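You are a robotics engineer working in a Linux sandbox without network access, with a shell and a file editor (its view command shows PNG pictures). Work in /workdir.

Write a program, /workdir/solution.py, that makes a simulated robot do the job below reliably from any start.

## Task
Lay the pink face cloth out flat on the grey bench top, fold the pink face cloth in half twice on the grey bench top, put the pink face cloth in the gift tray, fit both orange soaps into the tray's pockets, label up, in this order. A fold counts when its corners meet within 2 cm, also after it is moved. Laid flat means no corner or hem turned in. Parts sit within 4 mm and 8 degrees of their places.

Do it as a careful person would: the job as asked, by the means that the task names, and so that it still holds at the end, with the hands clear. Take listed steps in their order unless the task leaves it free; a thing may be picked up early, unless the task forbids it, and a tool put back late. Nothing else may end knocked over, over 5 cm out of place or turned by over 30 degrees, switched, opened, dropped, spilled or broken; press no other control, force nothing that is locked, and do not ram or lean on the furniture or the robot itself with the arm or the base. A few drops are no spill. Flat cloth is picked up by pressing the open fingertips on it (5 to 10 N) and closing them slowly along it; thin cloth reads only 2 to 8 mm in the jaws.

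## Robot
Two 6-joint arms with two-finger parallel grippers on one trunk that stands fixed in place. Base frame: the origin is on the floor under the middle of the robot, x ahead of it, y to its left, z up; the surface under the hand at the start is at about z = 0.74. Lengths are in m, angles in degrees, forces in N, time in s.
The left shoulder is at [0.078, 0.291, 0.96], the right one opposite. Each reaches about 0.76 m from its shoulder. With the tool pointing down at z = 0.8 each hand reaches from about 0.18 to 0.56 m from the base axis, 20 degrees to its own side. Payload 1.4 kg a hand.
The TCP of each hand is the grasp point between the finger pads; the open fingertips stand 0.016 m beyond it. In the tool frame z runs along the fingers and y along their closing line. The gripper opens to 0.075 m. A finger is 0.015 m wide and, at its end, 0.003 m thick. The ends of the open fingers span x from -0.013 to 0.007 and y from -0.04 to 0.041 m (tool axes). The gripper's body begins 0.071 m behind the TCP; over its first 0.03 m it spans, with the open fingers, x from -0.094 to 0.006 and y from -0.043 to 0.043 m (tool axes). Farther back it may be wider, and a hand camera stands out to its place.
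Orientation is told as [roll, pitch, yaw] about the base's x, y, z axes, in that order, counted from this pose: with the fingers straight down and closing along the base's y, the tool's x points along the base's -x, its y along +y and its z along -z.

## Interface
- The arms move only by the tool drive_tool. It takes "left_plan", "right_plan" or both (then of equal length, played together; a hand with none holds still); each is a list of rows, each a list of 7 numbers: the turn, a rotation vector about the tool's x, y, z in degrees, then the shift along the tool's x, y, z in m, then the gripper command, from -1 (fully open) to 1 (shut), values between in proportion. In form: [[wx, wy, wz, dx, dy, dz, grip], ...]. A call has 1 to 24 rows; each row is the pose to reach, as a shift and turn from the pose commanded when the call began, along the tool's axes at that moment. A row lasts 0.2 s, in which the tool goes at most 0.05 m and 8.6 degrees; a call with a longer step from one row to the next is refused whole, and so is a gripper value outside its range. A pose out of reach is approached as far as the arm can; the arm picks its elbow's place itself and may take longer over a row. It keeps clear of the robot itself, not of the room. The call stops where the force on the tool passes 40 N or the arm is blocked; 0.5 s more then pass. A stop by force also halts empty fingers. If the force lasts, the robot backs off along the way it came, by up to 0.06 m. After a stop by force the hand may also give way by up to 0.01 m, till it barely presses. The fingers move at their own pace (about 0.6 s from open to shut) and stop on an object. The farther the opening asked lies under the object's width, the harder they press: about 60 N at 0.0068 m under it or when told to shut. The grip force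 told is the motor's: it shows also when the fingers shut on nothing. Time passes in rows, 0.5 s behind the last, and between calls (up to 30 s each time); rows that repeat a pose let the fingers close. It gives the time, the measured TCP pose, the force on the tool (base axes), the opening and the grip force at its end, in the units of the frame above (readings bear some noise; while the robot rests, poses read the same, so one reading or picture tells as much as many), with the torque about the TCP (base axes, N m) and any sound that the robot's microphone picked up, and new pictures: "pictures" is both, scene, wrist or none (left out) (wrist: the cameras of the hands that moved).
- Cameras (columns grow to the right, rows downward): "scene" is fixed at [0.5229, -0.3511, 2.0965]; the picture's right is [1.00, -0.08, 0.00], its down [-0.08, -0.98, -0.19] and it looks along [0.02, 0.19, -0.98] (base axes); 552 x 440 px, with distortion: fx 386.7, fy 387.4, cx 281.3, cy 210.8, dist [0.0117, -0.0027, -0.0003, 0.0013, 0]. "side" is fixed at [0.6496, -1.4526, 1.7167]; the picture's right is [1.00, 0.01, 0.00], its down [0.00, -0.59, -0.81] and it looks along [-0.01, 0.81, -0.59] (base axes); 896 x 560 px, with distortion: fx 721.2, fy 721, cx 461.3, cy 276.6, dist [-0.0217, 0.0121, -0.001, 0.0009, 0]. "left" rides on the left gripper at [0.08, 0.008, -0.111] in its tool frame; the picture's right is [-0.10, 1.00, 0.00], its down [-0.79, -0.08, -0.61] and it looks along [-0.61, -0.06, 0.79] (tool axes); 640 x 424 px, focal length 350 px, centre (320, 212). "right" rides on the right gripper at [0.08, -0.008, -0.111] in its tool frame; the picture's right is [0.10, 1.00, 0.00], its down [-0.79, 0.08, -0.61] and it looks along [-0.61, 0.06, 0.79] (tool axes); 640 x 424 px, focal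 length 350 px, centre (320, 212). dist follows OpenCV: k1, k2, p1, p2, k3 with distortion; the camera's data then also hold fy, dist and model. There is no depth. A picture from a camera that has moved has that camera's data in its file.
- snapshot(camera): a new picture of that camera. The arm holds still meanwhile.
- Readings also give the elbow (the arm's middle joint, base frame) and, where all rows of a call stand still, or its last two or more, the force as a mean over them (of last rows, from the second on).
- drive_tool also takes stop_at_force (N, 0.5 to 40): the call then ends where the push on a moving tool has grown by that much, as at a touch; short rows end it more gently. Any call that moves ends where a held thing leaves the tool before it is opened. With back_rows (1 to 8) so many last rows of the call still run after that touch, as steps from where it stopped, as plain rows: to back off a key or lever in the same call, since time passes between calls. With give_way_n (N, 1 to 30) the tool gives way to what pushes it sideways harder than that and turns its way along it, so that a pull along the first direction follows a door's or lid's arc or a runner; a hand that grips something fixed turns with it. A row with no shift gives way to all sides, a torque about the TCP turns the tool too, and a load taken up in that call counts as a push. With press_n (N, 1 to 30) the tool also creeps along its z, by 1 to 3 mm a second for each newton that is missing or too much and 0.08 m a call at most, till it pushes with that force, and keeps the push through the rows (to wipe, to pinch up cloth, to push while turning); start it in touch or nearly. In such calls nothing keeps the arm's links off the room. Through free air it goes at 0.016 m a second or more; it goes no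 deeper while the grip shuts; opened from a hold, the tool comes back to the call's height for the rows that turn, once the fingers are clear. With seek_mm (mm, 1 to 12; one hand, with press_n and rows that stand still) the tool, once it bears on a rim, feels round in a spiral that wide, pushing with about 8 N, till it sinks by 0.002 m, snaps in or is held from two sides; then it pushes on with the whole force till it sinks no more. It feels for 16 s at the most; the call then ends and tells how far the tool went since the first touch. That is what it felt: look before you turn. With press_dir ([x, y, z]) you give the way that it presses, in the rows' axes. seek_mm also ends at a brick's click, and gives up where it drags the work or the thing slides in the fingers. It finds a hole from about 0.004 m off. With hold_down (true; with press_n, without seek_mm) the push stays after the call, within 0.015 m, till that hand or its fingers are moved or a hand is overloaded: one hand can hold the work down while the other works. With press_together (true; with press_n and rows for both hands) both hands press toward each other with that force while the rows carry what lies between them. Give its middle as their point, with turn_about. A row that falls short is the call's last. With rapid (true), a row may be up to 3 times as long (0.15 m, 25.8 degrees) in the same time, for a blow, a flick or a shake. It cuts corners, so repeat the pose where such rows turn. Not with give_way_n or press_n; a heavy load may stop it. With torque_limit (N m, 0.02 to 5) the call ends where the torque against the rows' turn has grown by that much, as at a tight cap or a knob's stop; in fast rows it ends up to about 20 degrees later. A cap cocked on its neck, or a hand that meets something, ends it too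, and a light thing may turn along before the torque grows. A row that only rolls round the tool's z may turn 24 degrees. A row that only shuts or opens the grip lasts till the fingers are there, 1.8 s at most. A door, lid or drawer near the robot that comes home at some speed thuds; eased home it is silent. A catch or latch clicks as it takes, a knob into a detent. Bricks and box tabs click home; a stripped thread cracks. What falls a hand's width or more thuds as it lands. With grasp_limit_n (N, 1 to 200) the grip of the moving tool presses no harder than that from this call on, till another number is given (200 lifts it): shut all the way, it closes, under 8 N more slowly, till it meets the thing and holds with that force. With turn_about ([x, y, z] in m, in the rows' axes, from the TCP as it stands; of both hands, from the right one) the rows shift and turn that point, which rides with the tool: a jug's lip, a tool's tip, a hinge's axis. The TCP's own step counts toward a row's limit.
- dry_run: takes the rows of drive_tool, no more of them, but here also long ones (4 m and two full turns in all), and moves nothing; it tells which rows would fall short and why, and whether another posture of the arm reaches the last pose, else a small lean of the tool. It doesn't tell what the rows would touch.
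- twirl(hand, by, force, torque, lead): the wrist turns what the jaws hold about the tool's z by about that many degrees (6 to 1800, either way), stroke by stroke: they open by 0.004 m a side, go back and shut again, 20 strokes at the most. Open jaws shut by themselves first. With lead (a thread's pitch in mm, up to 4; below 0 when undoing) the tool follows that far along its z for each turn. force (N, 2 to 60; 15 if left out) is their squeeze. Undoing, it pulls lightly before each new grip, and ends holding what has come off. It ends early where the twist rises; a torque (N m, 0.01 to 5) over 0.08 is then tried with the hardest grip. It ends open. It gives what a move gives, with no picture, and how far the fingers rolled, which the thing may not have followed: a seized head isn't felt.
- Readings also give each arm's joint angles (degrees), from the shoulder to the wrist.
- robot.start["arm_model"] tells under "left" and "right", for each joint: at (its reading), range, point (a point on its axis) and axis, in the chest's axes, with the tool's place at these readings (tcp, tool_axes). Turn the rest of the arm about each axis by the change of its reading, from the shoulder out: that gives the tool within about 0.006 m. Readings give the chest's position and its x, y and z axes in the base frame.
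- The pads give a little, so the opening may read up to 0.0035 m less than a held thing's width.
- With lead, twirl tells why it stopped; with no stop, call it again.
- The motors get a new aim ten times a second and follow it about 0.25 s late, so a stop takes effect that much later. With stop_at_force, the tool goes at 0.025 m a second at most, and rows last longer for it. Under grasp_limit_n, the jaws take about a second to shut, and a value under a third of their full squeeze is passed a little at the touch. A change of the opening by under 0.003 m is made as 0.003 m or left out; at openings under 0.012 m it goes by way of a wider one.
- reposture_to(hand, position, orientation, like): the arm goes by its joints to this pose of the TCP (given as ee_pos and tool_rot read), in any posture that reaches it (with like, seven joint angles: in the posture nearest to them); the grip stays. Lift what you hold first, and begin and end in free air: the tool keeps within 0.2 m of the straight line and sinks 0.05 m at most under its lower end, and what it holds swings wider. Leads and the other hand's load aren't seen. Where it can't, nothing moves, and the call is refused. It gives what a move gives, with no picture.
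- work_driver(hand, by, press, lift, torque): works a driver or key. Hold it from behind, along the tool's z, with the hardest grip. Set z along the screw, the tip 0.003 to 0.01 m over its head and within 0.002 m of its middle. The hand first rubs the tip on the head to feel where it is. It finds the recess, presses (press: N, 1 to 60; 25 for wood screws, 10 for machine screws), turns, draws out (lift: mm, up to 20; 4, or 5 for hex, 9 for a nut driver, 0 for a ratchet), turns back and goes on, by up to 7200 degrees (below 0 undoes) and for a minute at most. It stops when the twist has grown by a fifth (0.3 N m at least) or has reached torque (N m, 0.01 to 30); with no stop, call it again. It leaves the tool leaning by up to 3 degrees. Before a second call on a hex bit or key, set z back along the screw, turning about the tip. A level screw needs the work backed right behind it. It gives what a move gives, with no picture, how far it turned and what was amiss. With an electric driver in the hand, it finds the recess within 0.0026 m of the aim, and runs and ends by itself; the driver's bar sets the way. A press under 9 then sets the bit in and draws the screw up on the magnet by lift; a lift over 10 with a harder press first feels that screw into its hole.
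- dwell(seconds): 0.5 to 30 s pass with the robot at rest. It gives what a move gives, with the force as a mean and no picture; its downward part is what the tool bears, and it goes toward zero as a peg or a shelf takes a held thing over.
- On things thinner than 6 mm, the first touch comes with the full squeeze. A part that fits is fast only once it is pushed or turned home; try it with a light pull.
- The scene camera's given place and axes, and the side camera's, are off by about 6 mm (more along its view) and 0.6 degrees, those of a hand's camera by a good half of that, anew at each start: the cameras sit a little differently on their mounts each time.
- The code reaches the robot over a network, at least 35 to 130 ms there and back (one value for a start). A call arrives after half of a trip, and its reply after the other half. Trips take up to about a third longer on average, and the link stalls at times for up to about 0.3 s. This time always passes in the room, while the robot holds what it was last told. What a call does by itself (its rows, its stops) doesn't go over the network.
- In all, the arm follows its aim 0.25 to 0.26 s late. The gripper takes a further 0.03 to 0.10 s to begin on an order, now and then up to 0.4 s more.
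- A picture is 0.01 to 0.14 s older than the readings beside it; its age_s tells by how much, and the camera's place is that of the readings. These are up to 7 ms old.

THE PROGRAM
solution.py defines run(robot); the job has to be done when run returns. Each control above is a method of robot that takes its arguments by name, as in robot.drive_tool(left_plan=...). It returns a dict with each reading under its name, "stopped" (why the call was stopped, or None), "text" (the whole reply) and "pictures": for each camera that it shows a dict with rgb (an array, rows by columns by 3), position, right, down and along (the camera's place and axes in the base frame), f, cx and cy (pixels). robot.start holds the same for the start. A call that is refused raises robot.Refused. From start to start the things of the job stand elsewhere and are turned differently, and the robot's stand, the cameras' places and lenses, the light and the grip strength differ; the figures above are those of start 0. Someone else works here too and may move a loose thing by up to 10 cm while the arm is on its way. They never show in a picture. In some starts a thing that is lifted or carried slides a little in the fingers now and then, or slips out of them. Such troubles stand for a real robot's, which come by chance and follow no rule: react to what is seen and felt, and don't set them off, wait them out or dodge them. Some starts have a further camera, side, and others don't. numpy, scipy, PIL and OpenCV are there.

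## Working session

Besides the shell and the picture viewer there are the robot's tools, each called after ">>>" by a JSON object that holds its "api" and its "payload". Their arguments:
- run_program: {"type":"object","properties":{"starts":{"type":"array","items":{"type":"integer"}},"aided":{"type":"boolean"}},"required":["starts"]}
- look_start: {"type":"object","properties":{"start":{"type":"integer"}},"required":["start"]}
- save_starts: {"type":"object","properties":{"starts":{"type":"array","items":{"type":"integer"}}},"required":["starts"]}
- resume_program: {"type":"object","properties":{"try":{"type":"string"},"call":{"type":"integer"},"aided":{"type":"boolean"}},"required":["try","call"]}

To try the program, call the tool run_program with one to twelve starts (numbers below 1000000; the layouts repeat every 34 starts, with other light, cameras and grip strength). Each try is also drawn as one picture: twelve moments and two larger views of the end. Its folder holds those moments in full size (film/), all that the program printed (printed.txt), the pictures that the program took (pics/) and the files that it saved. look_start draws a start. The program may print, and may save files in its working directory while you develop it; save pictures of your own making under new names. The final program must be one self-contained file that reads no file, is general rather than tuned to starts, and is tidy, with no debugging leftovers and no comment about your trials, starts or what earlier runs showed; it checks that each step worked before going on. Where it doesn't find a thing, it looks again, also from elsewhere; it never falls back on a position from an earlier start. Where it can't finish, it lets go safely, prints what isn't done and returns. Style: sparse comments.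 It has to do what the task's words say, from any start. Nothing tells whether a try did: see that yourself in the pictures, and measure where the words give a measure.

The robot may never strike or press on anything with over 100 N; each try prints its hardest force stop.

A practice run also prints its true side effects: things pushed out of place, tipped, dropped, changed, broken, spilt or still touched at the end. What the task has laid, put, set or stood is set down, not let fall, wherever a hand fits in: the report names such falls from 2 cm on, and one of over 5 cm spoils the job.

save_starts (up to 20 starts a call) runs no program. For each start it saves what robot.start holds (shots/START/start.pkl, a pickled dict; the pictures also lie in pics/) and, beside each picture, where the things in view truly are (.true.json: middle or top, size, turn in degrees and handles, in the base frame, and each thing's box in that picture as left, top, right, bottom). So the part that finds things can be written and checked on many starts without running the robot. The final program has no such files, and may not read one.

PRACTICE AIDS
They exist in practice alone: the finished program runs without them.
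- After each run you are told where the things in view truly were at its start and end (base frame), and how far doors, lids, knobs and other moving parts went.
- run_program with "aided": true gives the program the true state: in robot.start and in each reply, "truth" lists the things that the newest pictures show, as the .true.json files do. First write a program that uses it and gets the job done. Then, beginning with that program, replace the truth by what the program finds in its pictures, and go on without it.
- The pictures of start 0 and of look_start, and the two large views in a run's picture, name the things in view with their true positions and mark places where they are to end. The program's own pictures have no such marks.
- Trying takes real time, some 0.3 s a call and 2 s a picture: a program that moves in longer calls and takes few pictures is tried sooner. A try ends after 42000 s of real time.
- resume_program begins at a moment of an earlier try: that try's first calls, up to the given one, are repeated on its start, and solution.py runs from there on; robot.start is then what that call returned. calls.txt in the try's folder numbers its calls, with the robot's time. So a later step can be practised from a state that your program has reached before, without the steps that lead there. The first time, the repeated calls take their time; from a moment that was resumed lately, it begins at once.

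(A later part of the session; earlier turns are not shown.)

```bash
cd /workdir && cat src/e_cloth.py
```

```text
# ---------------------------------------------------------------- the cloth

# The height of the cloth's silhouette by its layers; 3 stands for a heap.
EDGE = {1: 0.003, 2: 0.013, 3: 0.009, 4: 0.02}
BED_LEVEL = TRAY[2] + BED[2]
# The packet hangs by its open corner, so it is drawn down along its diagonal: (to the spine, to its left, up).
DESCENT = ((0.055, 0.075, 0.18), (0.055, 0.075, 0.13), (0.045, 0.06, 0.1), (0.028, 0.032, 0.069),
           (0.012, 0.012, 0.044), (0.002, 0.002, 0.029), (0, 0, 0.022))


class Spot:
    """A pinch at `at`, steered by the outline's point `mark`.

    At an edge, one finger pins the cloth there while the other sweeps the edge `inward` against it;
    the hand leans as it closes, so that the sweeping finger stays `step` below the pinning one.
    """

    def __init__(self, at, mark, R, inward=None, step=0.0, trim=0.0):
        self.at, self.mark, self.R, self.inward, self.step, self.trim = at, mark, R, inward, step, trim

    def pads(self, pose, width):
        """The ends of the pinning and of the sweeping finger."""
        p, R = pose
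        half = width / 2 * R[:, 1] * np.sign(R[:2, 1] @ self.inward)
        return tips(p, R) + half, tips(p, R) - half

    def stop(self, width, height, rock=0.0):
        """The fingertips' middle at an opening, with the lower one at a height, and the orientation."""
        if self.inward is None:
            return self.at, height, width, self.R
        lean = self.trim + math.asin(min((self.step + rock) / max(width, 0.016), 0.64))
        R = turn_of(-lean * np.r_[left_of(self.inward), 0]) @ self.R
        back = width / 2 * R[:2, 1] * np.sign(R[:2, 1] @ self.inward)
        return self.at - back, height + width / 2 * abs(R[2, 1]), width, R


def pair_of_grasps(places, options, room):
    """The cheapest orientations for both hands that keep them apart: (cost, orientations), or None."""
    left, right = (options[h][:50] for h in HANDS)
    for cost, *turns in sorted(((a[0] + b[0], a[1], b[1]) for a in left for b in right), key=lambda p: p[0]):
        if gap_between(*[(over(places[h], 0, R), R) for h, R in zip(HANDS, turns)]) > room:
            return cost, dict(zip(HANDS, turns))
    return None


def swing_of(point, centre, to):
    """How far the cloth turns, like a trailer, when it is dragged by a point, and how much it may buckle."""
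    angle = wrap(bearing(centre - point) - bearing(point - to))
    left = math.atan(math.tan(math.radians(angle / 2)) * math.exp(-norm(to - point) / 0.25))
    return 2 * math.degrees(left) - angle, max(abs(angle) - 65, 0)


def landing(tray, turn, off):
    """Where a pinch, `off` the packet's middle, ends on the tray's bed, and the way to the packet's spine."""
    trail = heading(bearing(tray[1][:, 0]) + turn)
    return points_of(tray, BED)[:2] + off[0] * trail + (off[1] + 0.003) * left_of(trail), trail


class Cloth:
    def __init__(self, rig):
        self.rig = rig
        self.shift = {h: np.zeros(2) for h in HANDS}
        # How much too high each hand reads its height: roughly, and on top of that at the last exact pinch.
        self.lift, self.floor = dict.fromkeys(HANDS, 0.0), dict.fromkeys(HANDS, 0.0)
        self.sighted = set()
        self.tried, self.doubled = [], []
        self.tray = None
        self.near = np.array([0.31, 0.15])
        self.ahead = np.array([1.0, 0.0])
        self.spine = left_of(self.ahead)

    def place(self, x, y):
        """A point of the work area, counted from the middle of its near side."""
        return self.near + x * self.ahead + y * left_of(self.ahead)

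    def look(self):
        """The cloth's outline, with the hands out of the way; also keeps the work area clear of the tray."""
        self.tray = self.rig.search(find_tray, 'the tray')
        outline = self.rig.search(find_cloth, 'the cloth')
        self.near[1] = np.clip(points_of(self.tray, CUBE * TRAY)[:, 1].max() + 0.2, 0.15, 0.26)
        dev_outline(outline)  #DEV
        return outline

    def sight(self, hand, points, mark, radius=0.035, search=0.04, z=0.003):
        """Update where this hand finds what an outline shows; returns the change, or None."""
        change = match_outline(self.rig.hand_view(hand), points + self.shift[hand], mark + self.shift[hand],
                               radius, search if hand in self.sighted else 0.07, z + self.lift[hand])
        log('  sight', hand, None if change is None else (change * 1000).round(), (self.shift[hand] * 1000).round(), DBG.pop('match', ''))  #DEV
        if change is not None:
            self.shift[hand] = self.shift[hand] + change
            self.sighted.add(hand)
            for other in set(HANDS) - self.sighted:
                self.shift[other] = 0.7 * self.shift[hand]
        return change

    def paths(self, ways, turns=None):
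        """Poses that take the fingertips through stops (xy, height, opening, orientation), the wrists leaning apart."""
        paths = {h: [] for h in ways}
        for stops in zip(*ways.values()):
            axis = np.r_[left_of(unit(stops[0][0] - stops[-1][0])), 0]
            for tilt in np.radians(np.arange(0, 25, 2)):
                poses = [leaning(h, stop[0] + self.shift[h], stop[1] + self.lift[h],
                                 turn_of(SIGN[h] * tilt * axis) @ (stop[3] if len(stop) > 3 else turns[h]))
                         for h, stop in zip(ways, stops)]
                if len(poses) < 2 or gap_between(*poses) > 0.028:
                    break
            for hand, pose, stop in zip(ways, poses, stops):
                paths[hand].append((*pose, stop[2] if len(stop) > 2 else None))
        return paths

    def hover(self, shape, spots, width, layers, radius=0.035):
        """Bring the open fingers over the spots as the hands' own cameras see them."""
        rig, height = self.rig, 0.014 + 0.005 * layers

        def above(z):
            return self.paths({h: [s.stop(width, z)] for h, s in spots.items()})

        high = {h: path[0][:2] for h, path in above(height + 0.055).items()}
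        if not rig.travel(high, width, then=above(height + 0.022), hold=1, pictures='wrist'):
            return False
        for look in range(3):
            changes = [self.sight(h, shape, s.mark, radius, z=EDGE[layers]) for h, s in spots.items()]
            if any(c is None for c in changes):
                self.shift, self.sighted = {h: np.zeros(2) for h in HANDS}, set()
                return False
            if look and max(map(norm, changes)) < 0.008:
                break
            if not rig.move(above(height), step=0.012, hold=1, check=True):
                return False
            rig.settle(list(spots), 0.003, 2)
            rig.stay(list(spots), pictures='wrist')
        return True

    def gauge(self, hand, shape, spot, layers):
        """Note the point of the cloth on which the inner finger has come down; returns how far it is off."""
        p, R = self.rig.pose(hand)
        pad = spot.pads((p, R), self.rig.width(hand))[0]
        level = pad[2] + min(0.007 * R[2, 0], -0.013 * R[2, 0]) - BENCH - self.lift[hand]
        self.floor[hand] = level - 0.0015 * layers
        change = self.sight(hand, shape, spot.mark, 0.022, 0.02, level + EDGE[layers] - EDGE[1])
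        if change is not None and layers > 1:
            # The finger's dent bends the edges ahead, so only the nearest one is trusted.
            self.shift[hand] = self.shift[hand] - change + (change @ spot.inward) * spot.inward
        off, spot.at = pad[:2] - self.shift[hand] - spot.at, pad[:2] - self.shift[hand]
        log(f'  gauge {hand[0]} in={off @ spot.inward * 1000:.1f} side={off @ left_of(spot.inward) * 1000:.1f} level={level * 1000:.1f}')  #DEV
        return off

    def is_level(self, hands, width):
        """Learn at what height the fingertips meet the bench; True if that is about where they were meant to."""
        errors = {}
        for hand in hands:
            p, R = self.rig.pose(hand)
            errors[hand] = tips(p, R)[2] - width / 2 * abs(R[2, 1]) - BENCH - self.lift[hand] - 0.0025
            self.lift[hand] = np.clip(self.lift[hand] + errors[hand], -0.02, 0.025)
            log('  level' if abs(errors[hand]) < 0.007 else 'NOTE level', hand, round(1000 * errors[hand], 1), round(1000 * self.lift[hand], 1))  #DEV
        return max(map(abs, errors.values())) < 0.007

    def pinch(self, shape, spots, width, layers=1, exact=False, push=6.0, level=0.0):
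        """Pinch the cloth at the spots; False if it is not there or not caught."""
        rig = self.rig

        def close(hands, widths, lift=0.0, rock=0.0, **options):
            paths = self.paths({h: [s.stop(w, level + lift + 0.001, rock) for w in widths] for h, s in spots.items()})
            return rig.move({h: paths[h] for h in hands}, **options)

        def touch(start, rock, **options):
            close(spots, [width], start, rock, step=0.008)
            close(spots, [width], 0.0, rock, push=4.0, hold=2, **options)
            dev_show(rig, list(spots), 'touch')  #DEV

        def heights(finger):
            return {h: s.pads(rig.pose(h), width)[finger][2] for h, s in spots.items()}

        for tries in range(3):
            if not self.hover(shape, spots, width, layers):
                return False
            if layers == 3:
                break
            touch(0.003, 0.007 * exact)
            if tries == 2 or self.is_level(spots, width):
                break
            rig.rise(spots, 0.06)
        if exact:
            bench, clear = heights(1), 0.01 + 0.005 * layers
            for tries in range(3):
                shifts, wanted = dict(self.shift), {h: s.at for h, s in spots.items()}
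                close(spots, [width], clear, -0.005, step=0.012)
                touch(0.003 * layers, -0.005, pictures='wrist')
                cloth = heights(0)
                offs = {h: self.gauge(h, shape, s, layers) for h, s in spots.items()}
                if tries == 2 or all(abs(offs[h] @ s.inward) < 0.005 and norm(offs[h]) < 0.01 for h, s in spots.items()):
                    break
                log('NOTE again')  #DEV
                close(spots, [width], clear, -0.005, step=0.012)
                for hand, spot in spots.items():
                    spot.at, self.shift[hand] = wanted[hand], shifts[hand] - 0.8 * offs[hand]
            bias = 0.001 if layers < 4 else -0.003
            if layers == 4: bias = VAR.get('bias', bias)  #DEV
            for hand, spot in spots.items():
                spot.trim = np.clip(cloth[hand] - bench[hand] - spot.step - bias, -0.005, 0.005) / width
                log(f'  LEVEL {hand[0]} layers={layers} bench={(bench[hand] - BENCH) * 1000:.1f} step={(cloth[hand] - bench[hand]) * 1000:.1f} trim={math.degrees(spot.trim):.1f}')  #DEV
        elif layers == 3 and not close(spots, [width], step=0.008):
            return False
        # Small changes of the opening get lost, so the last one is large.
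        widths = [*np.linspace(width, 0.013, math.ceil((width - 0.013) / 0.0045) + 1), 0.0012 * exact]
        if not close(spots, widths, push=push, hold=3):
            close(spots, [0], push=push, hold=2)
        dev_show(rig, list(spots), 'pinch')  #DEV
        slack = [h for h in spots if rig.squeeze(h) < 5]
        if slack:
            close(slack, [0.008, 0], push=push, hold=3)
            dev_show(rig, slack, 'regrip')  #DEV
        return all(rig.width(h) > 0.001 for h in spots)

    def carry(self, ways, turns=None, step=0.02, **options):
        """Take the fingertips through their stops; False if the cloth is lost on the way."""
        done = self.rig.move(self.paths(ways, turns), step=step, check=True, **options)
        dev_show(self.rig, list(ways), 'carry')  #DEV
        return done and all(self.rig.width(h) > 0.0008 for h in ways)

    def let_go(self):
        """Bring whatever is held down to the bench, open and lift off."""
        rig, width = self.rig, 0.045
        paths = {}
        for hand in HANDS:
            p, R = rig.arms[hand].goal
            if tips(p, R)[2] > BENCH + 0.045 and 0.0008 < rig.width(hand) < 0.025:
                paths[hand] = [(*leaning(hand, tips(p, R)[:2], 0.04, R), None)]
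        if paths:
            rig.move(paths)
        poses = {h: rig.arms[h].goal for h in HANDS if rig.arms[h].width < 0.025}
        if poses:
            rig.move({h: [(p + f * width / 2 * abs(R[2, 1]) * UP, R, f * width) for f in (0.3, 0.65, 1)]
                      for h, (p, R) in poses.items()}, hold=1)
        rig.rise(HANDS, 0.1)

    def attempt(self, step, *details):
        """Make a step, let go whatever comes of it, and look again."""
        if NOW[0] > VAR['cap']: raise TimeoutError  #DEV
        try:
            step(*details)
        except (Failed, self.rig.robot.Refused) as why:
            print(f'A step was cut short: {why}')
            log('NOTE cut short', why)  #DEV
        self.let_go()
        return self.look()

    # Spreading

    def staleness(self, xy):
        return sum(norm(xy - old) < 0.03 for old in self.tried[-10:] + 4 * self.doubled)

    def hems(self, outline):
        """Pairs of corners that may be the ends of one hem: (doubt, corner, next corner), the likeliest first."""
        corners = [c for c in outline.corners if sum(norm(c.xy - old) < 0.045 for old in self.doubled) < 2]
        found = []
        for i, a in enumerate(corners):
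            for b in (corners[(i + k) % len(corners)] for k in (1, 2, 3)[:len(corners) - 1]):
                length = norm(b.xy - a.xy)
                doubt = (abs(length - CLOTH) + outline.bulge(a, b)
                         + 0.002 * (max(a.angle - 100, 0) + max(b.angle - 100, 0)))
                if doubt < 0.065 and length < CLOTH + 0.02:
                    found.append((1000 * doubt + 5 * (self.staleness(a.xy) + self.staleness(b.xy)), a, b))
        return sorted(found, key=lambda f: f[0])

    def lay_stop(self, hand, x, z):
        return self.place(0.025 + x, SIGN[hand] * (CLOTH / 2 - 0.018)), z

    def hem_holds(self, a, b):
        """Ways for both hands to take a hem by its ends: (cost, spots, orientations at the end)."""
        inward = left_of(unit(b.xy - a.xy))
        for pair, by_edge in itertools.product(((a, b), (b, a)), (True, False)):
            ends, side = dict(zip(HANDS, pair)), unit(pair[0].xy - pair[1].xy)
            square = wrap(bearing(left_of(self.ahead)) - bearing(side))
            if abs(square) > 92:
                continue
            if by_edge:
                places = {h: c.xy - SIGN[h] * 0.018 * side + 0.012 * inward for h, c in ends.items()}
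                options = {h: grasps(h, places[h] + self.shift[h], along(inward, 7), 20) for h in HANDS}
            else:
                places = {h: c.xy + 0.02 * c.inward for h, c in ends.items()}
                options = {h: grasps(h, places[h] + self.shift[h], across(c.inward), 40) for h, c in ends.items()}
            for hand in HANDS:
                xy, z = self.lay_stop(hand, 0, 0)
                finals = [tool(yaw_of(R) + square, 12) for _, R in options[hand]]
< truncated lines 287-479 >
...h.ceil((width - 0.014) / 0.009) + 1)
        self.carry(stops(*[(w, 0, 0) for w in widths]), hold=1)
        self.carry(stops((width, 0.009, 0), (width, 0.018, 0.1), (width, 0.025, 0.8), (width, 0.047, 1)))

    def spans(self, hands, way, layers):
        """The length of the fold's lower part as each hand sees it, or None."""
        spans = []
        for hand in hands:
            out = left_of(way) * SIGN[hand]
            heights = self.lift[hand] + self.floor[hand] + np.array([0.001 + 0.004 * layers, 0.011 * layers])
            spans.append(span_of(self.rig.hand_view(hand), tips(*self.rig.pose(hand))[:2], way, out, heights))
        log('  SPAN', [s and round(1000 * s, 1) for s in spans], 0)  #DEV
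        return None if None in spans else np.array(spans)

    def lay_on(self, shape, marks, ends, turns, way, layers, stages):
        """Bring held edges down on `ends` by sight, steeply so that nothing slides, and let them unroll.

        Each stage is (stops, search, trust, spans, gains). The cameras look along the hem and judge that
        distance poorly, so it counts only by a share. The crease is steered to `spans` from the far edge.
        The gains are for its place, for its slant, and for taking back what earlier stages have pulled.
        """
        rig, start, side, ends, pulled = self.rig, dict(self.shift), left_of(way), dict(ends), 0.0

        def approach(*stops, **options):
            return self.carry({h: [(xy - x * way, self.floor[h] + z) for x, z in stops] for h, xy in ends.items()},
                              turns, 0.015, hold=1, **options)

        for stops, search, trust, wanted, gains in stages:
            if not approach(*stops):
                break
            if search < 0.03:
                rig.settle(list(ends), 0.002, 2)
            rig.stay(list(ends), pictures='wrist')
            before = dict(self.shift)
            for hand in ends:
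                self.sight(hand, shape, marks[hand], 0.022, search, self.floor[hand] + EDGE[layers] + 0.001)
            seen = np.array([self.shift[h] - start[h] for h in ends])
            # Where the lower layer has swung round, the upper one unrolls aslant.
            swing = (seen[0] - seen[1]) @ way + 0.021 if len(seen) > 1 else 0.0
            aside = trust * np.clip(seen.mean(0) @ side + 0.22 * swing, -0.025, 0.025)
            log('  ASIDE', round(1000 * swing), (seen @ side * 1000).round(), round(1000 * aside))  #DEV
            for hand, change in zip(ends, seen):
                self.shift[hand] = self.shift[hand] + (aside - change @ side) * side
            spans = self.spans(ends, way, layers) if wanted else None
            if spans is not None and abs(spans - wanted).max() < 0.025:
                lag, moved = spans - wanted, np.mean([self.shift[h] - before[h] for h in ends], 0) @ way
                pull = gains[0] * lag.mean() - moved - gains[2] * pulled
                slant, pulled = gains[1] * np.clip(lag[0] - lag[-1], -0.01, 0.01), pulled + pull
                ends = {h: xy + (pull + SIGN[h] * slant) * way - 0.3 * slant * side for h, xy in ends.items()}
            dev_track('lay', self, *VAR['uv'])  #DEV
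        else:
            level = 0.003 + 0.005 * layers
            pins = {h: Spot(xy - 0.003 * way, None, tool(yaw_of(turns[h]), pitch_of(turns[h])), -way)
                    for h, xy in ends.items()}
            if approach((0.005, 0.018 + 0.008 * layers), (0, 0.004 + 0.008 * layers)):
                self.carry({h: [(*s.stop(0.006, self.floor[h] + level)[:2], None, s.R)] for h, s in pins.items()},
                           None, 0.008, hold=1)
                self.unroll(pins, level, 0.04 + 0.006 * layers, -0.3, 0.03 * (layers == 1))
        self.shift = start

    def first_fold(self, outline):
        """Lift the near hem till the rest has slid closer, then lay it on the far hem."""
        log('FOLD1')  #DEV
        quad, u, v = self.frame_of(outline)
        dev_order(quad); VAR['uv'] = u, v  #DEV
        spots = self.near_corners(outline)
        if not self.pinch(quad, spots, 0.048, exact=True):
            return
        slid, ends = quad - 0.115 * u, {}
        marks, turns = dict(zip(HANDS, slid[:1:-1])), {h: s.R for h, s in spots.items()}
        for hand, spot in spots.items():
            grip = spot.at - spot.mark
            short = grip @ u + 0.0035 + 0.004 * SIGN[hand]
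            # The upper layer is set off to the right, as the inner layers creep out in the second fold.
            ends[hand] = marks[hand] - short * u + (grip @ v - 0.015) * v
            log('BITE', hand, round(1000 * grip @ u), round(1000 * grip @ v), self.rig.width(hand))  #DEV
        if self.carry({h: [(s.at + 0.003 * u, 0.03), (s.at - 0.04 * u, 0.145)] for h, s in spots.items()}, turns):
            self.lay_on(slid, marks, ends, turns, u, 1,
                        [([(0.101, 0.085), (0.091, 0.06)], 0.06, 0.4, None, None),
                         ([(0.062, 0.075), (0.04, 0.068)], 0.04, 0.9, (0.1285, 0.1385), (1.3, 0.25, 0)),
                         ([(0.04, 0.068)], 0.03, 0.95, (0.128, 0.1365), (1.2, 0.25, 0)),
                         ([(0.022, 0.055), (0.015, 0.044)], 0.02, 0.95, (0.123, 0.1285), (0.6, 0.5, 0)),
                         ([(0.012, 0.04)], 0.02, 0.95, (0.1225, 0.1275), (1.3, 0.25, 0.42))])

    def drift(self, quad, u, v, R):
        """How much farther ahead the left hand finds the first crease at its right end than at its left one."""
        ahead = []
        for corner, inward in ((quad[1], v), (quad[0], -v)):
            spot = Spot(corner + 0.04 * inward + 0.035 * u, corner + 0.035 * inward, R)
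            if not self.hover(quad, {'left': spot}, 0.053, 4, 0.03):
                return 0.0
            ahead.append(self.shift['left'] @ u)
        log('DRIFT', round(1000 * (ahead[0] - ahead[1]), 1))  #DEV
        return np.clip(ahead[0] - ahead[1], -0.012, 0.012)

    def second_fold(self, outline, least):
        """Lay the strip's left end on its right one, if the jaws hold a thickness of at `least` that."""
        log('FOLD2')  #DEV
        rig, hand, bite, inset = self.rig, 'left', 0.039, 0.05
        quad, u, v = self.frame_of(outline)
        VAR['uv'] = u, v  #DEV
        left, right = unit(quad[0] - quad[3]), unit(quad[1] - quad[2])
        edge, end = quad[3] + inset * left, quad[2] + inset * right
        turns = self.steady(hand, (edge, bearing(u), 0), (end + bite * v, bearing(u), 0), least=0)
        if not turns:
            return self.slide(quad, self.place(0.09, 0))
        spot = Spot(edge - bite * v, quad[3] + 0.5 * inset * left, turns[0], -v, 0.006)
        drift = self.drift(quad, u, v, turns[0])
        if not self.pinch(quad, {hand: spot}, bite + 0.014, 2, True, push=8.0):
            return
        # The hand keeps its distance from the first crease.
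        crease = unit(quad[0] - quad[1])
        end = spot.at + ((end + edge - 2 * spot.at) @ v + 0.004) * crease + (0.55 * drift + 0.001) * u
        rise = [(spot.at + f * (end - spot.at), z) for f, z in ((0.3, 0.085), (0.45, 0.095))]
        if (self.carry({hand: [(spot.at - 0.004 * v, 0.025, None, spot.stop(0, 0)[3])]}) and rig.width(hand) > least
                and self.carry({hand: rise}, {hand: turns[0]}) and rig.width(hand) > least):
            self.lay_on(quad, {hand: quad[2]}, {hand: end}, {hand: turns[1]}, -v, 2,
                        [([(0.062, 0.096)], 0.06, 0.2, None, None),
                         ([(0.042, 0.088), (0.022, 0.07)], 0.04, 0.2, (0.136,), (0.9, 0, 0)),
                         ([(0.011, 0.053)], 0.02, 0.2, (0.132,), (1.0, 0, 0))])
        else:
            log('NOTE thin', rig.width(hand))  #DEV
            # The lower layer is slipping out: draw the end back taut and let it settle.
            self.carry({hand: [(spot.at + 0.008 * v, 0.04, None, turns[0])]})
            self.carry({hand: [(spot.at + 0.02 * v, 0.04, 0.04), (spot.at + 0.035 * v, 0.05, 0.06)]},
                       {hand: turns[0]}, 0.008)

    # Stowing

    def slide(self, quad, to):
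        """Press the open fingers on the folded cloth and shift it as a whole."""
        log('SLIDE', quad.mean(0), to)  #DEV
        at = quad.mean(0)
        for hand in sorted(HANDS, key=lambda h: norm(at - base_of(h)[:2])):
            yaw = bearing(at - base_of(hand)[:2])
            turns = self.steady(hand, (at, yaw, 0), (to, yaw, 0))
            if turns:
                break
        else:
            raise Failed('the folded cloth is out of reach')
        turn = {hand: turns[0]}
        if (self.hover(quad, {hand: Spot(at, at, turns[0])}, 0.056, 4, 0.07)
                and self.carry({hand: [(at, 0.012)]}, turn, 0.01)
                and self.carry({hand: [(at, 0.009)]}, turn, push=5.0, hold=1)):
            self.carry({hand: [(to, 0.009)]}, turn, 0.01, push=5.0, hold=1)

    def in_tray(self, points):
        return (points - self.tray[0][:2]) @ self.tray[1][:2, :2]

    def overhang(self, points):
        """How far the points reach beyond the tray's bed."""
        return abs(self.in_tray(points) - BED[:2]).max() - HALF_BED

    def stow_plan(self, at, inward, off):
        """How best to pinch the packet at a place and land it: (orientation, turn in the tray), or None."""
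        hand, plans, yaw = 'right', [], bearing(inward) - 90
        poses = (at - 0.025 * inward, yaw, 8), (at, yaw, 40)
        for turn in (0, 90, 180, 270):
            end, trail = landing(self.tray, turn, off)
            azimuth, final = bearing(end - base_of(hand)[:2]), bearing(trail) - 90
            if abs(wrap(final - azimuth)) < 100:
                both = self.steady(hand, *poses, (end, final, 35), (end + 0.06 * trail, final, 40),
                                   (end - 0.025 * trail, final, 10), least=-4)
                turns = both or self.steady(hand, *poses, least=-4)
                if turns:
                    pitch = pitch_of(turns[0])
                    plans.append((abs(pitch) + 50 * (not both) + 0.1 * abs(wrap(final - yaw)), tool(yaw, pitch), turn))
        log('  plans', [(round(c), round(pitch_of(R)), t) for c, R, t in plans])  #DEV
        return min(plans, key=lambda p: p[0])[1:] if plans else None

    def stow(self, outline, least):
        """Scoop the packet up beside its open corner and draw it down into the tray."""
        log('STOW')  #DEV
        rig, hand, bite = self.rig, 'right', 0.054
        quad, u, v = self.frame_of(outline, self.spine)
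        at, axes = quad[1] + 0.02 * unit(quad[0] - quad[1]) + bite * u, np.array([u, v])
        plan = self.stow_plan(at, u, axes @ (at - quad.mean(0)))
        if not plan:
            return self.slide(quad, self.place(0.06, -0.07))
        R, turn = plan
        spot = Spot(at, quad[1] + 0.02 * v, R, u, 0.012)

        def goal(tray):
            end, trail = landing(tray, turn, axes @ (spot.at - quad.mean(0)))
            return Spot(end, None, rz(math.radians(bearing(trail) - bearing(u))) @ R, trail, 0.008, spot.trim)

        def down(*stops, **options):
            return self.carry({hand: [(end.at + x * end.inward + y * left_of(end.inward),
                                       self.floor[hand] + BED_LEVEL + z, None,
                                       end.stop(0, 0, 0.004 * (z > 0.03))[3]) for x, y, z in stops]}, **options)

        # The tray is sighted by the hand that is to land the packet, while its view is still free.
        end = goal(self.tray)
        above = self.paths({hand: [((end.at + points_of(self.tray, BED)[:2]) / 2, 0.13)]}, {hand: end.R})
        rig.travel({hand: above[hand][0][:2]}, 0.06, hold=1, pictures='wrist')
        shift = np.r_[self.shift[hand], 0]
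        seen = sight_tray(rig.hand_view(hand), (self.tray[0] + shift, self.tray[1]), 0.8)
        log('  tray', None if seen is None else (seen[0] - self.tray[0] - shift) * 1000, DBG); DBG.clear()  #DEV
        if not self.pinch(quad, {hand: spot}, bite + 0.018, 4, True, 8.0):
            return
        rig.stay([hand], pictures='wrist'); dev_state('held', u, v)  #DEV
        if rig.width(hand) < least:
            log('NOTE thin', rig.width(hand))  #DEV
            return self.unroll({hand: spot}, 0.013, bite + 0.012)
        end = goal(self.tray if seen is None else (seen[0] - np.r_[self.shift[hand], 0], seen[1]))
        if not (self.carry({hand: [(spot.at + x * u, z) for x, z in ((0.005, 0.045), (0.025, 0.095), (0.03, 0.18))]},
                           {hand: spot.stop(0, 0)[3]})
                and down(DESCENT[0], step=0.025, hold=1)):
            return
        now = find_tray(rig.fixed_view(), 0.5)
        log('  tray now', None if now is None else (now[0] - self.tray[0]) * 1000, DBG); DBG.clear()  #DEV
        if now is not None and norm(now[0] - self.tray[0]) > 0.03:
            anew = goal((now[0], now[1]))
            if norm(anew.at - end.at) > 0.025:
                log('NOTE tray moved', anew.at - end.at)  #DEV
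                end = anew
                down(DESCENT[0], step=0.025, hold=1)
        if down(*DESCENT[1:-2], step=0.012) and down(*DESCENT[-2:], step=0.01, hold=1):
            self.spine = end.inward
            rig.stay([hand], pictures='wrist'); dev_state('down', self.spine, left_of(self.spine))  #DEV
            self.unroll({hand: end}, 0.013 + BED_LEVEL, bite + 0.012)
            rig.stay([hand], pictures='wrist')  #DEV

    # The whole

    def fold(self, outline):
        """Fold the flat cloth twice."""
        outline = self.attempt(self.first_fold, outline)
        dev_state('fold1', *VAR['uv'])  #DEV
        for least in (0.0058, 0.0058, 0.0058, 0.003, 0.003):
            if not outline.is_folded(1, 0.5):
                break
            self.spine = left_of(self.frame_of(outline)[1])
            outline = self.attempt(self.second_fold, outline, least)
            dev_state('fold2', self.spine, left_of(self.spine))  #DEV
        return outline

    def put_in(self, outline):
        """Stow the packet as long as it lies folded on the bench."""
        for least in (0.007, 0.007, 0.007, 0.005, 0.005):
            if not outline.is_folded(0.5, 0.5) or self.touches_tray(outline):
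                break
            outline = self.attempt(self.stow, outline, least)
            dev_state('stow', self.spine, left_of(self.spine)); dev_tray(self, outline)  #DEV
        return outline

    def touches_tray(self, outline):
        return (abs(self.in_tray(outline.points)) < TRAY[:2] - 0.004).all(1).any()

    def finish(self):
        """Spread, fold and stow the cloth, beginning anew whenever it comes undone."""
        outline = self.look()
        for rounds in range(8):
            outline = self.spread(outline, rounds and outline.area < 0.56 * CLOTH ** 2)
            outline = self.put_in(self.fold(outline))
            if outline.is_folded(0.5, 0.5) and self.overhang(outline.points) < 0.012:
                return
        raise Failed('the cloth does not lie folded in the tray')
```

```bash
cd /workdir && sed -n 225,425p src/e_cloth.py
```

```text
        paths = {}
        for hand in HANDS:
            p, R = rig.arms[hand].goal
            if tips(p, R)[2] > BENCH + 0.045 and 0.0008 < rig.width(hand) < 0.025:
                paths[hand] = [(*leaning(hand, tips(p, R)[:2], 0.04, R), None)]
        if paths:
            rig.move(paths)
        poses = {h: rig.arms[h].goal for h in HANDS if rig.arms[h].width < 0.025}
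        if poses:
            rig.move({h: [(p + f * width / 2 * abs(R[2, 1]) * UP, R, f * width) for f in (0.3, 0.65, 1)]
                      for h, (p, R) in poses.items()}, hold=1)
        rig.rise(HANDS, 0.1)

    def attempt(self, step, *details):
        """Make a step, let go whatever comes of it, and look again."""
        if NOW[0] > VAR['cap']: raise TimeoutError  #DEV
        try:
            step(*details)
        except (Failed, self.rig.robot.Refused) as why:
            print(f'A step was cut short: {why}')
            log('NOTE cut short', why)  #DEV
        self.let_go()
        return self.look()

    # Spreading

    def staleness(self, xy):
        return sum(norm(xy - old) < 0.03 for old in self.tried[-10:] + 4 * self.doubled)

    def hems(self, outline):
        """Pairs of corners that may be the ends of one hem: (doubt, corner, next corner), the likeliest first."""
        corners = [c for c in outline.corners if sum(norm(c.xy - old) < 0.045 for old in self.doubled) < 2]
        found = []
        for i, a in enumerate(corners):
            for b in (corners[(i + k) % len(corners)] for k in (1, 2, 3)[:len(corners) - 1]):
                length = norm(b.xy - a.xy)
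                doubt = (abs(length - CLOTH) + outline.bulge(a, b)
                         + 0.002 * (max(a.angle - 100, 0) + max(b.angle - 100, 0)))
                if doubt < 0.065 and length < CLOTH + 0.02:
                    found.append((1000 * doubt + 5 * (self.staleness(a.xy) + self.staleness(b.xy)), a, b))
        return sorted(found, key=lambda f: f[0])

    def lay_stop(self, hand, x, z):
        return self.place(0.025 + x, SIGN[hand] * (CLOTH / 2 - 0.018)), z

    def hem_holds(self, a, b):
        """Ways for both hands to take a hem by its ends: (cost, spots, orientations at the end)."""
        inward = left_of(unit(b.xy - a.xy))
        for pair, by_edge in itertools.product(((a, b), (b, a)), (True, False)):
            ends, side = dict(zip(HANDS, pair)), unit(pair[0].xy - pair[1].xy)
            square = wrap(bearing(left_of(self.ahead)) - bearing(side))
            if abs(square) > 92:
                continue
            if by_edge:
                places = {h: c.xy - SIGN[h] * 0.018 * side + 0.012 * inward for h, c in ends.items()}
                options = {h: grasps(h, places[h] + self.shift[h], along(inward, 7), 20) for h in HANDS}
            else:
                places = {h: c.xy + 0.02 * c.inward for h, c in ends.items()}
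                options = {h: grasps(h, places[h] + self.shift[h], across(c.inward), 40) for h, c in ends.items()}
            for hand in HANDS:
                xy, z = self.lay_stop(hand, 0, 0)
                finals = [tool(yaw_of(R) + square, 12) for _, R in options[hand]]
                options[hand] = [o for o, R in zip(options[hand], finals)
                                 if abs(wrap(yaw_of(R) - bearing(xy - base_of(hand)[:2]))) < 106]
            found = pair_of_grasps(places, options, 0.025)
            if found:
                cost, turns = found
                spots = {h: Spot(places[h] + 0.016 * inward, c.xy, turns[h], inward) if by_edge
                         else Spot(places[h], c.xy, turns[h]) for h, c in ends.items()}
                cost = (0.2 * cost + 0.1 * abs(square) + 0.5 * max(abs(square) - 68, 0)
                        + (0 if by_edge else 15 + 20 * (pair[0] is b)))
                yield cost, spots, {h: tool(yaw_of(turns[h]) + square, 12) for h in HANDS}

    def hang_and_lay(self, outline, spots, turns):
        """Lift a hem till the cloth hangs free, then draw it down flat toward the robot."""
        log('LAY', 'corner' if spots['left'].inward is None else 'edge', *[s.mark.round(2) for s in spots.values()])  #DEV

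        def ways(*stops):
            return {h: [self.lay_stop(h, share * x, z) for x, z in stops] for h in HANDS}

        share = 1.0
        while share > 0.75 and max(norm(way[0][0] + self.shift[h] - base_of(h)[:2])
                                   for h, way in ways((0.34, 0)).items()) > 0.73:
            share -= 0.02

        self.tried += [s.mark for s in spots.values()]
        if not (self.pinch(outline.points, spots, 0.044)
                and self.carry({h: [(s.at, 0.04)] for h, s in spots.items()}, {h: s.R for h, s in spots.items()})):
            return
        # A thick hold may be a crease and not a corner: it is used only when met for the second time.
        doubled = [h for h in spots if self.rig.width(h) > 0.0056]
        if doubled and not self.doubled:
            log('NOTE doubled')  #DEV
            self.doubled = [spots[h].mark for h in doubled]
            return
        self.doubled = 2 * [self.place(0, SIGN[h] * CLOTH / 2) for h in doubled]
        if self.carry(ways((0.15, 0.2), (0.26, 0.31), (0.34, 0.295)), turns, 0.03, hold=3):
            self.carry(ways((0.34, 0.275), (0.34, 0.275), (0.25, 0.24), (0.16, 0.165), (0.095, 0.09), (0.06, 0.055),
                            (0.035, 0.032), (0.015, 0.017), (0, 0.008)), turns, 0.12, rapid=True)

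    def drags_to_bring(self, outline, a, b):
        """Drags by either end of a hem, costed by how well it then lies for both hands."""
        drags = []
        for corner, other, sign in ((a, b, 1), (b, a, -1)):
            for x in np.arange(0.0, 0.26, 0.03):
                for y in np.arange(-0.13, 0.2, 0.03):
                    to = self.place(x, y)
                    swing, buckle = swing_of(corner.xy, outline.centre, to)
                    if buckle < 20 and norm(to - corner.xy) > 0.05:
                        end = to + rz(math.radians(swing))[:2, :2] @ (other.xy - corner.xy)
                        cost = (norm(to - self.place(0.04, 0.13 * sign)) ** 2
                                + norm(end - self.place(0.04, -0.13 * sign)) ** 2
                                + 20 * min((end - self.near) @ self.ahead + 0.03, 0) ** 2)
                        drags.append((cost + 0.01 * self.staleness(corner.xy) + 0.001 * buckle, corner, to))
        return drags

    def drags_to_open(self, outline):
        """Long outward drags, by the corners that look most like the cloth's own."""
        drags = []
        for corner in outline.corners:
            for x, y, cost in ((-0.03, 0.12, 0), (-0.03, 0.04, 3), (0, -0.12, 15), (0.24, 0.17, 45), (0.2, -0.1, 55)):
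                to = self.place(x, y)
                way = to - corner.xy
                if norm(way) > 0.08:
                    cost += (2 * max(corner.angle - 100, 0) + 15 * self.staleness(corner.xy)
                             + 20 * unit(way) @ corner.inward + 250 * (corner.xy - outline.centre) @ self.ahead
                             + 200 * max(0.23 - norm(way), 0) + 1.5 * swing_of(corner.xy, outline.centre, to)[1])
                    drags.append((cost, corner, to))
        return drags

    def within_reach(self, drags):
        """For each corner its cheapest drag that a hand can make: (hand, spot, where to)."""
        options, done = {}, set()
        for _, corner, to in sorted(drags, key=lambda d: d[0]):
            at = corner.xy + 0.02 * corner.inward
            if corner not in options:
                options[corner] = [(*o, h) for h in HANDS
                                   for o in grasps(h, at + self.shift[h], across(corner.inward), 60)[:1]]
            usable = [o for o in options[corner] if norm(to - base_of(o[2])[:2]) < 0.62]
            if usable and corner not in done:
                done.add(corner)
                _, R, hand = min(usable, key=lambda o: o[0])
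                yield hand, Spot(at, corner.xy, R), to

    def drag(self, outline, hand, spot, to):
        self.tried.append(spot.mark)
        log('PULL', hand, spot.mark, to)  #DEV
        if self.pinch(outline.points, {hand: spot}, 0.044, 3):
            way, azimuth = to - spot.mark, bearing(to - base_of(hand)[:2])
            yaw = wrap(yaw_of(spot.R) - azimuth) + swing_of(spot.mark, outline.centre, to)[0]
            if self.carry({hand: [(spot.at + 0.15 * way, 0.04)]}, {hand: spot.R}, 0.03):
                self.doubled = []
                self.carry({hand: [(spot.at + 0.9 * way, 0.025), (spot.at + way, 0.007)]},
                           {hand: tool(azimuth + np.clip(yaw, -95, 95))}, 0.03)

    def shake_out(self, outline):
        """Lift the cloth by one point till it hangs free, and draw it down over the work area."""
        holds = []
        for corner, depth in itertools.product(outline.corners, (0.025, 0.045, 0.07)):
            at = corner.xy + depth * corner.inward
            inside, outside = -self.overhang(at), (abs(self.in_tray(at)) - TRAY[:2]).max()
            for hand in HANDS if max(inside, outside) > 0.033 else ():
                holds += [(cost + 600 * depth + 25 * self.staleness(corner.xy), hand, Spot(at, corner.xy, R), inside > 0)
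                          for cost, R in grasps(hand, at + self.shift[hand], across(corner.inward), 60)[:1]]
        if not holds:
            raise Failed('no hand can pinch the cloth')
        _, hand, spot, on_bed = min(holds, key=lambda h: h[0])
        log('SHAKE', hand, spot.at, on_bed)  #DEV
        self.tried.append(spot.mark)
        self.doubled = []
        base, near = base_of(hand)[:2], self.place(0, 0.05 * SIGN[hand] - 0.03)
        far = near + 0.22 * self.ahead
        far = base + min(norm(far - base), 0.62) * unit(far - base)
        turn = {hand: tool(bearing(far - base))}
        if (self.pinch(outline.points, {hand: spot}, 0.044, 3, level=BED_LEVEL * on_bed)
                and self.carry({hand: [(spot.at, 0.1)]}, {hand: spot.R})
                and self.carry({hand: [(spot.at, 0.33), (far, 0.4)]}, turn, 0.035, hold=4)):
            self.carry({hand: [(far, 0.3), ((far + near) / 2, 0.1), (near, 0.025), (near, 0.007)]}, turn, 0.035)

    def moves(self, outline):
        """The moves that may spread the cloth further, the best first."""
        hems = self.hems(outline) if outline.area > 0.56 * CLOTH ** 2 else []
        holds = [(doubt + cost, *hold) for doubt, *hem in hems[:4] for cost, *hold in self.hem_holds(*hem)]
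        log('  holds', [round(h[0]) for h in holds], [round(h[0]) for h in hems])  #DEV
        for cost, *hold in sorted(holds, key=lambda h: h[0])[:3]:
            if cost < hems[0][0] + 55:
                yield self.hang_and_lay, *hold
        for drags in [self.drags_to_bring(outline, *hem[1:]) for hem in hems[:1]] + [self.drags_to_open(outline)]:
            for drag in self.within_reach(drags):
                yield self.drag, *drag
        yield self.shake_out,

    def spread(self, outline, tangled):
        """Work on the cloth till it lies flat where both hands can fold it."""
        stuck, best, idle = 0, 0.0, 6 * tangled
        for _ in range(40):
            if outline.is_flat() and self.near_corners(outline):
                return outline
            if outline.area > best + 0.002:
                best, idle = outline.area, idle * (not best)
            if idle > 5 or self.touches_tray(outline):
```

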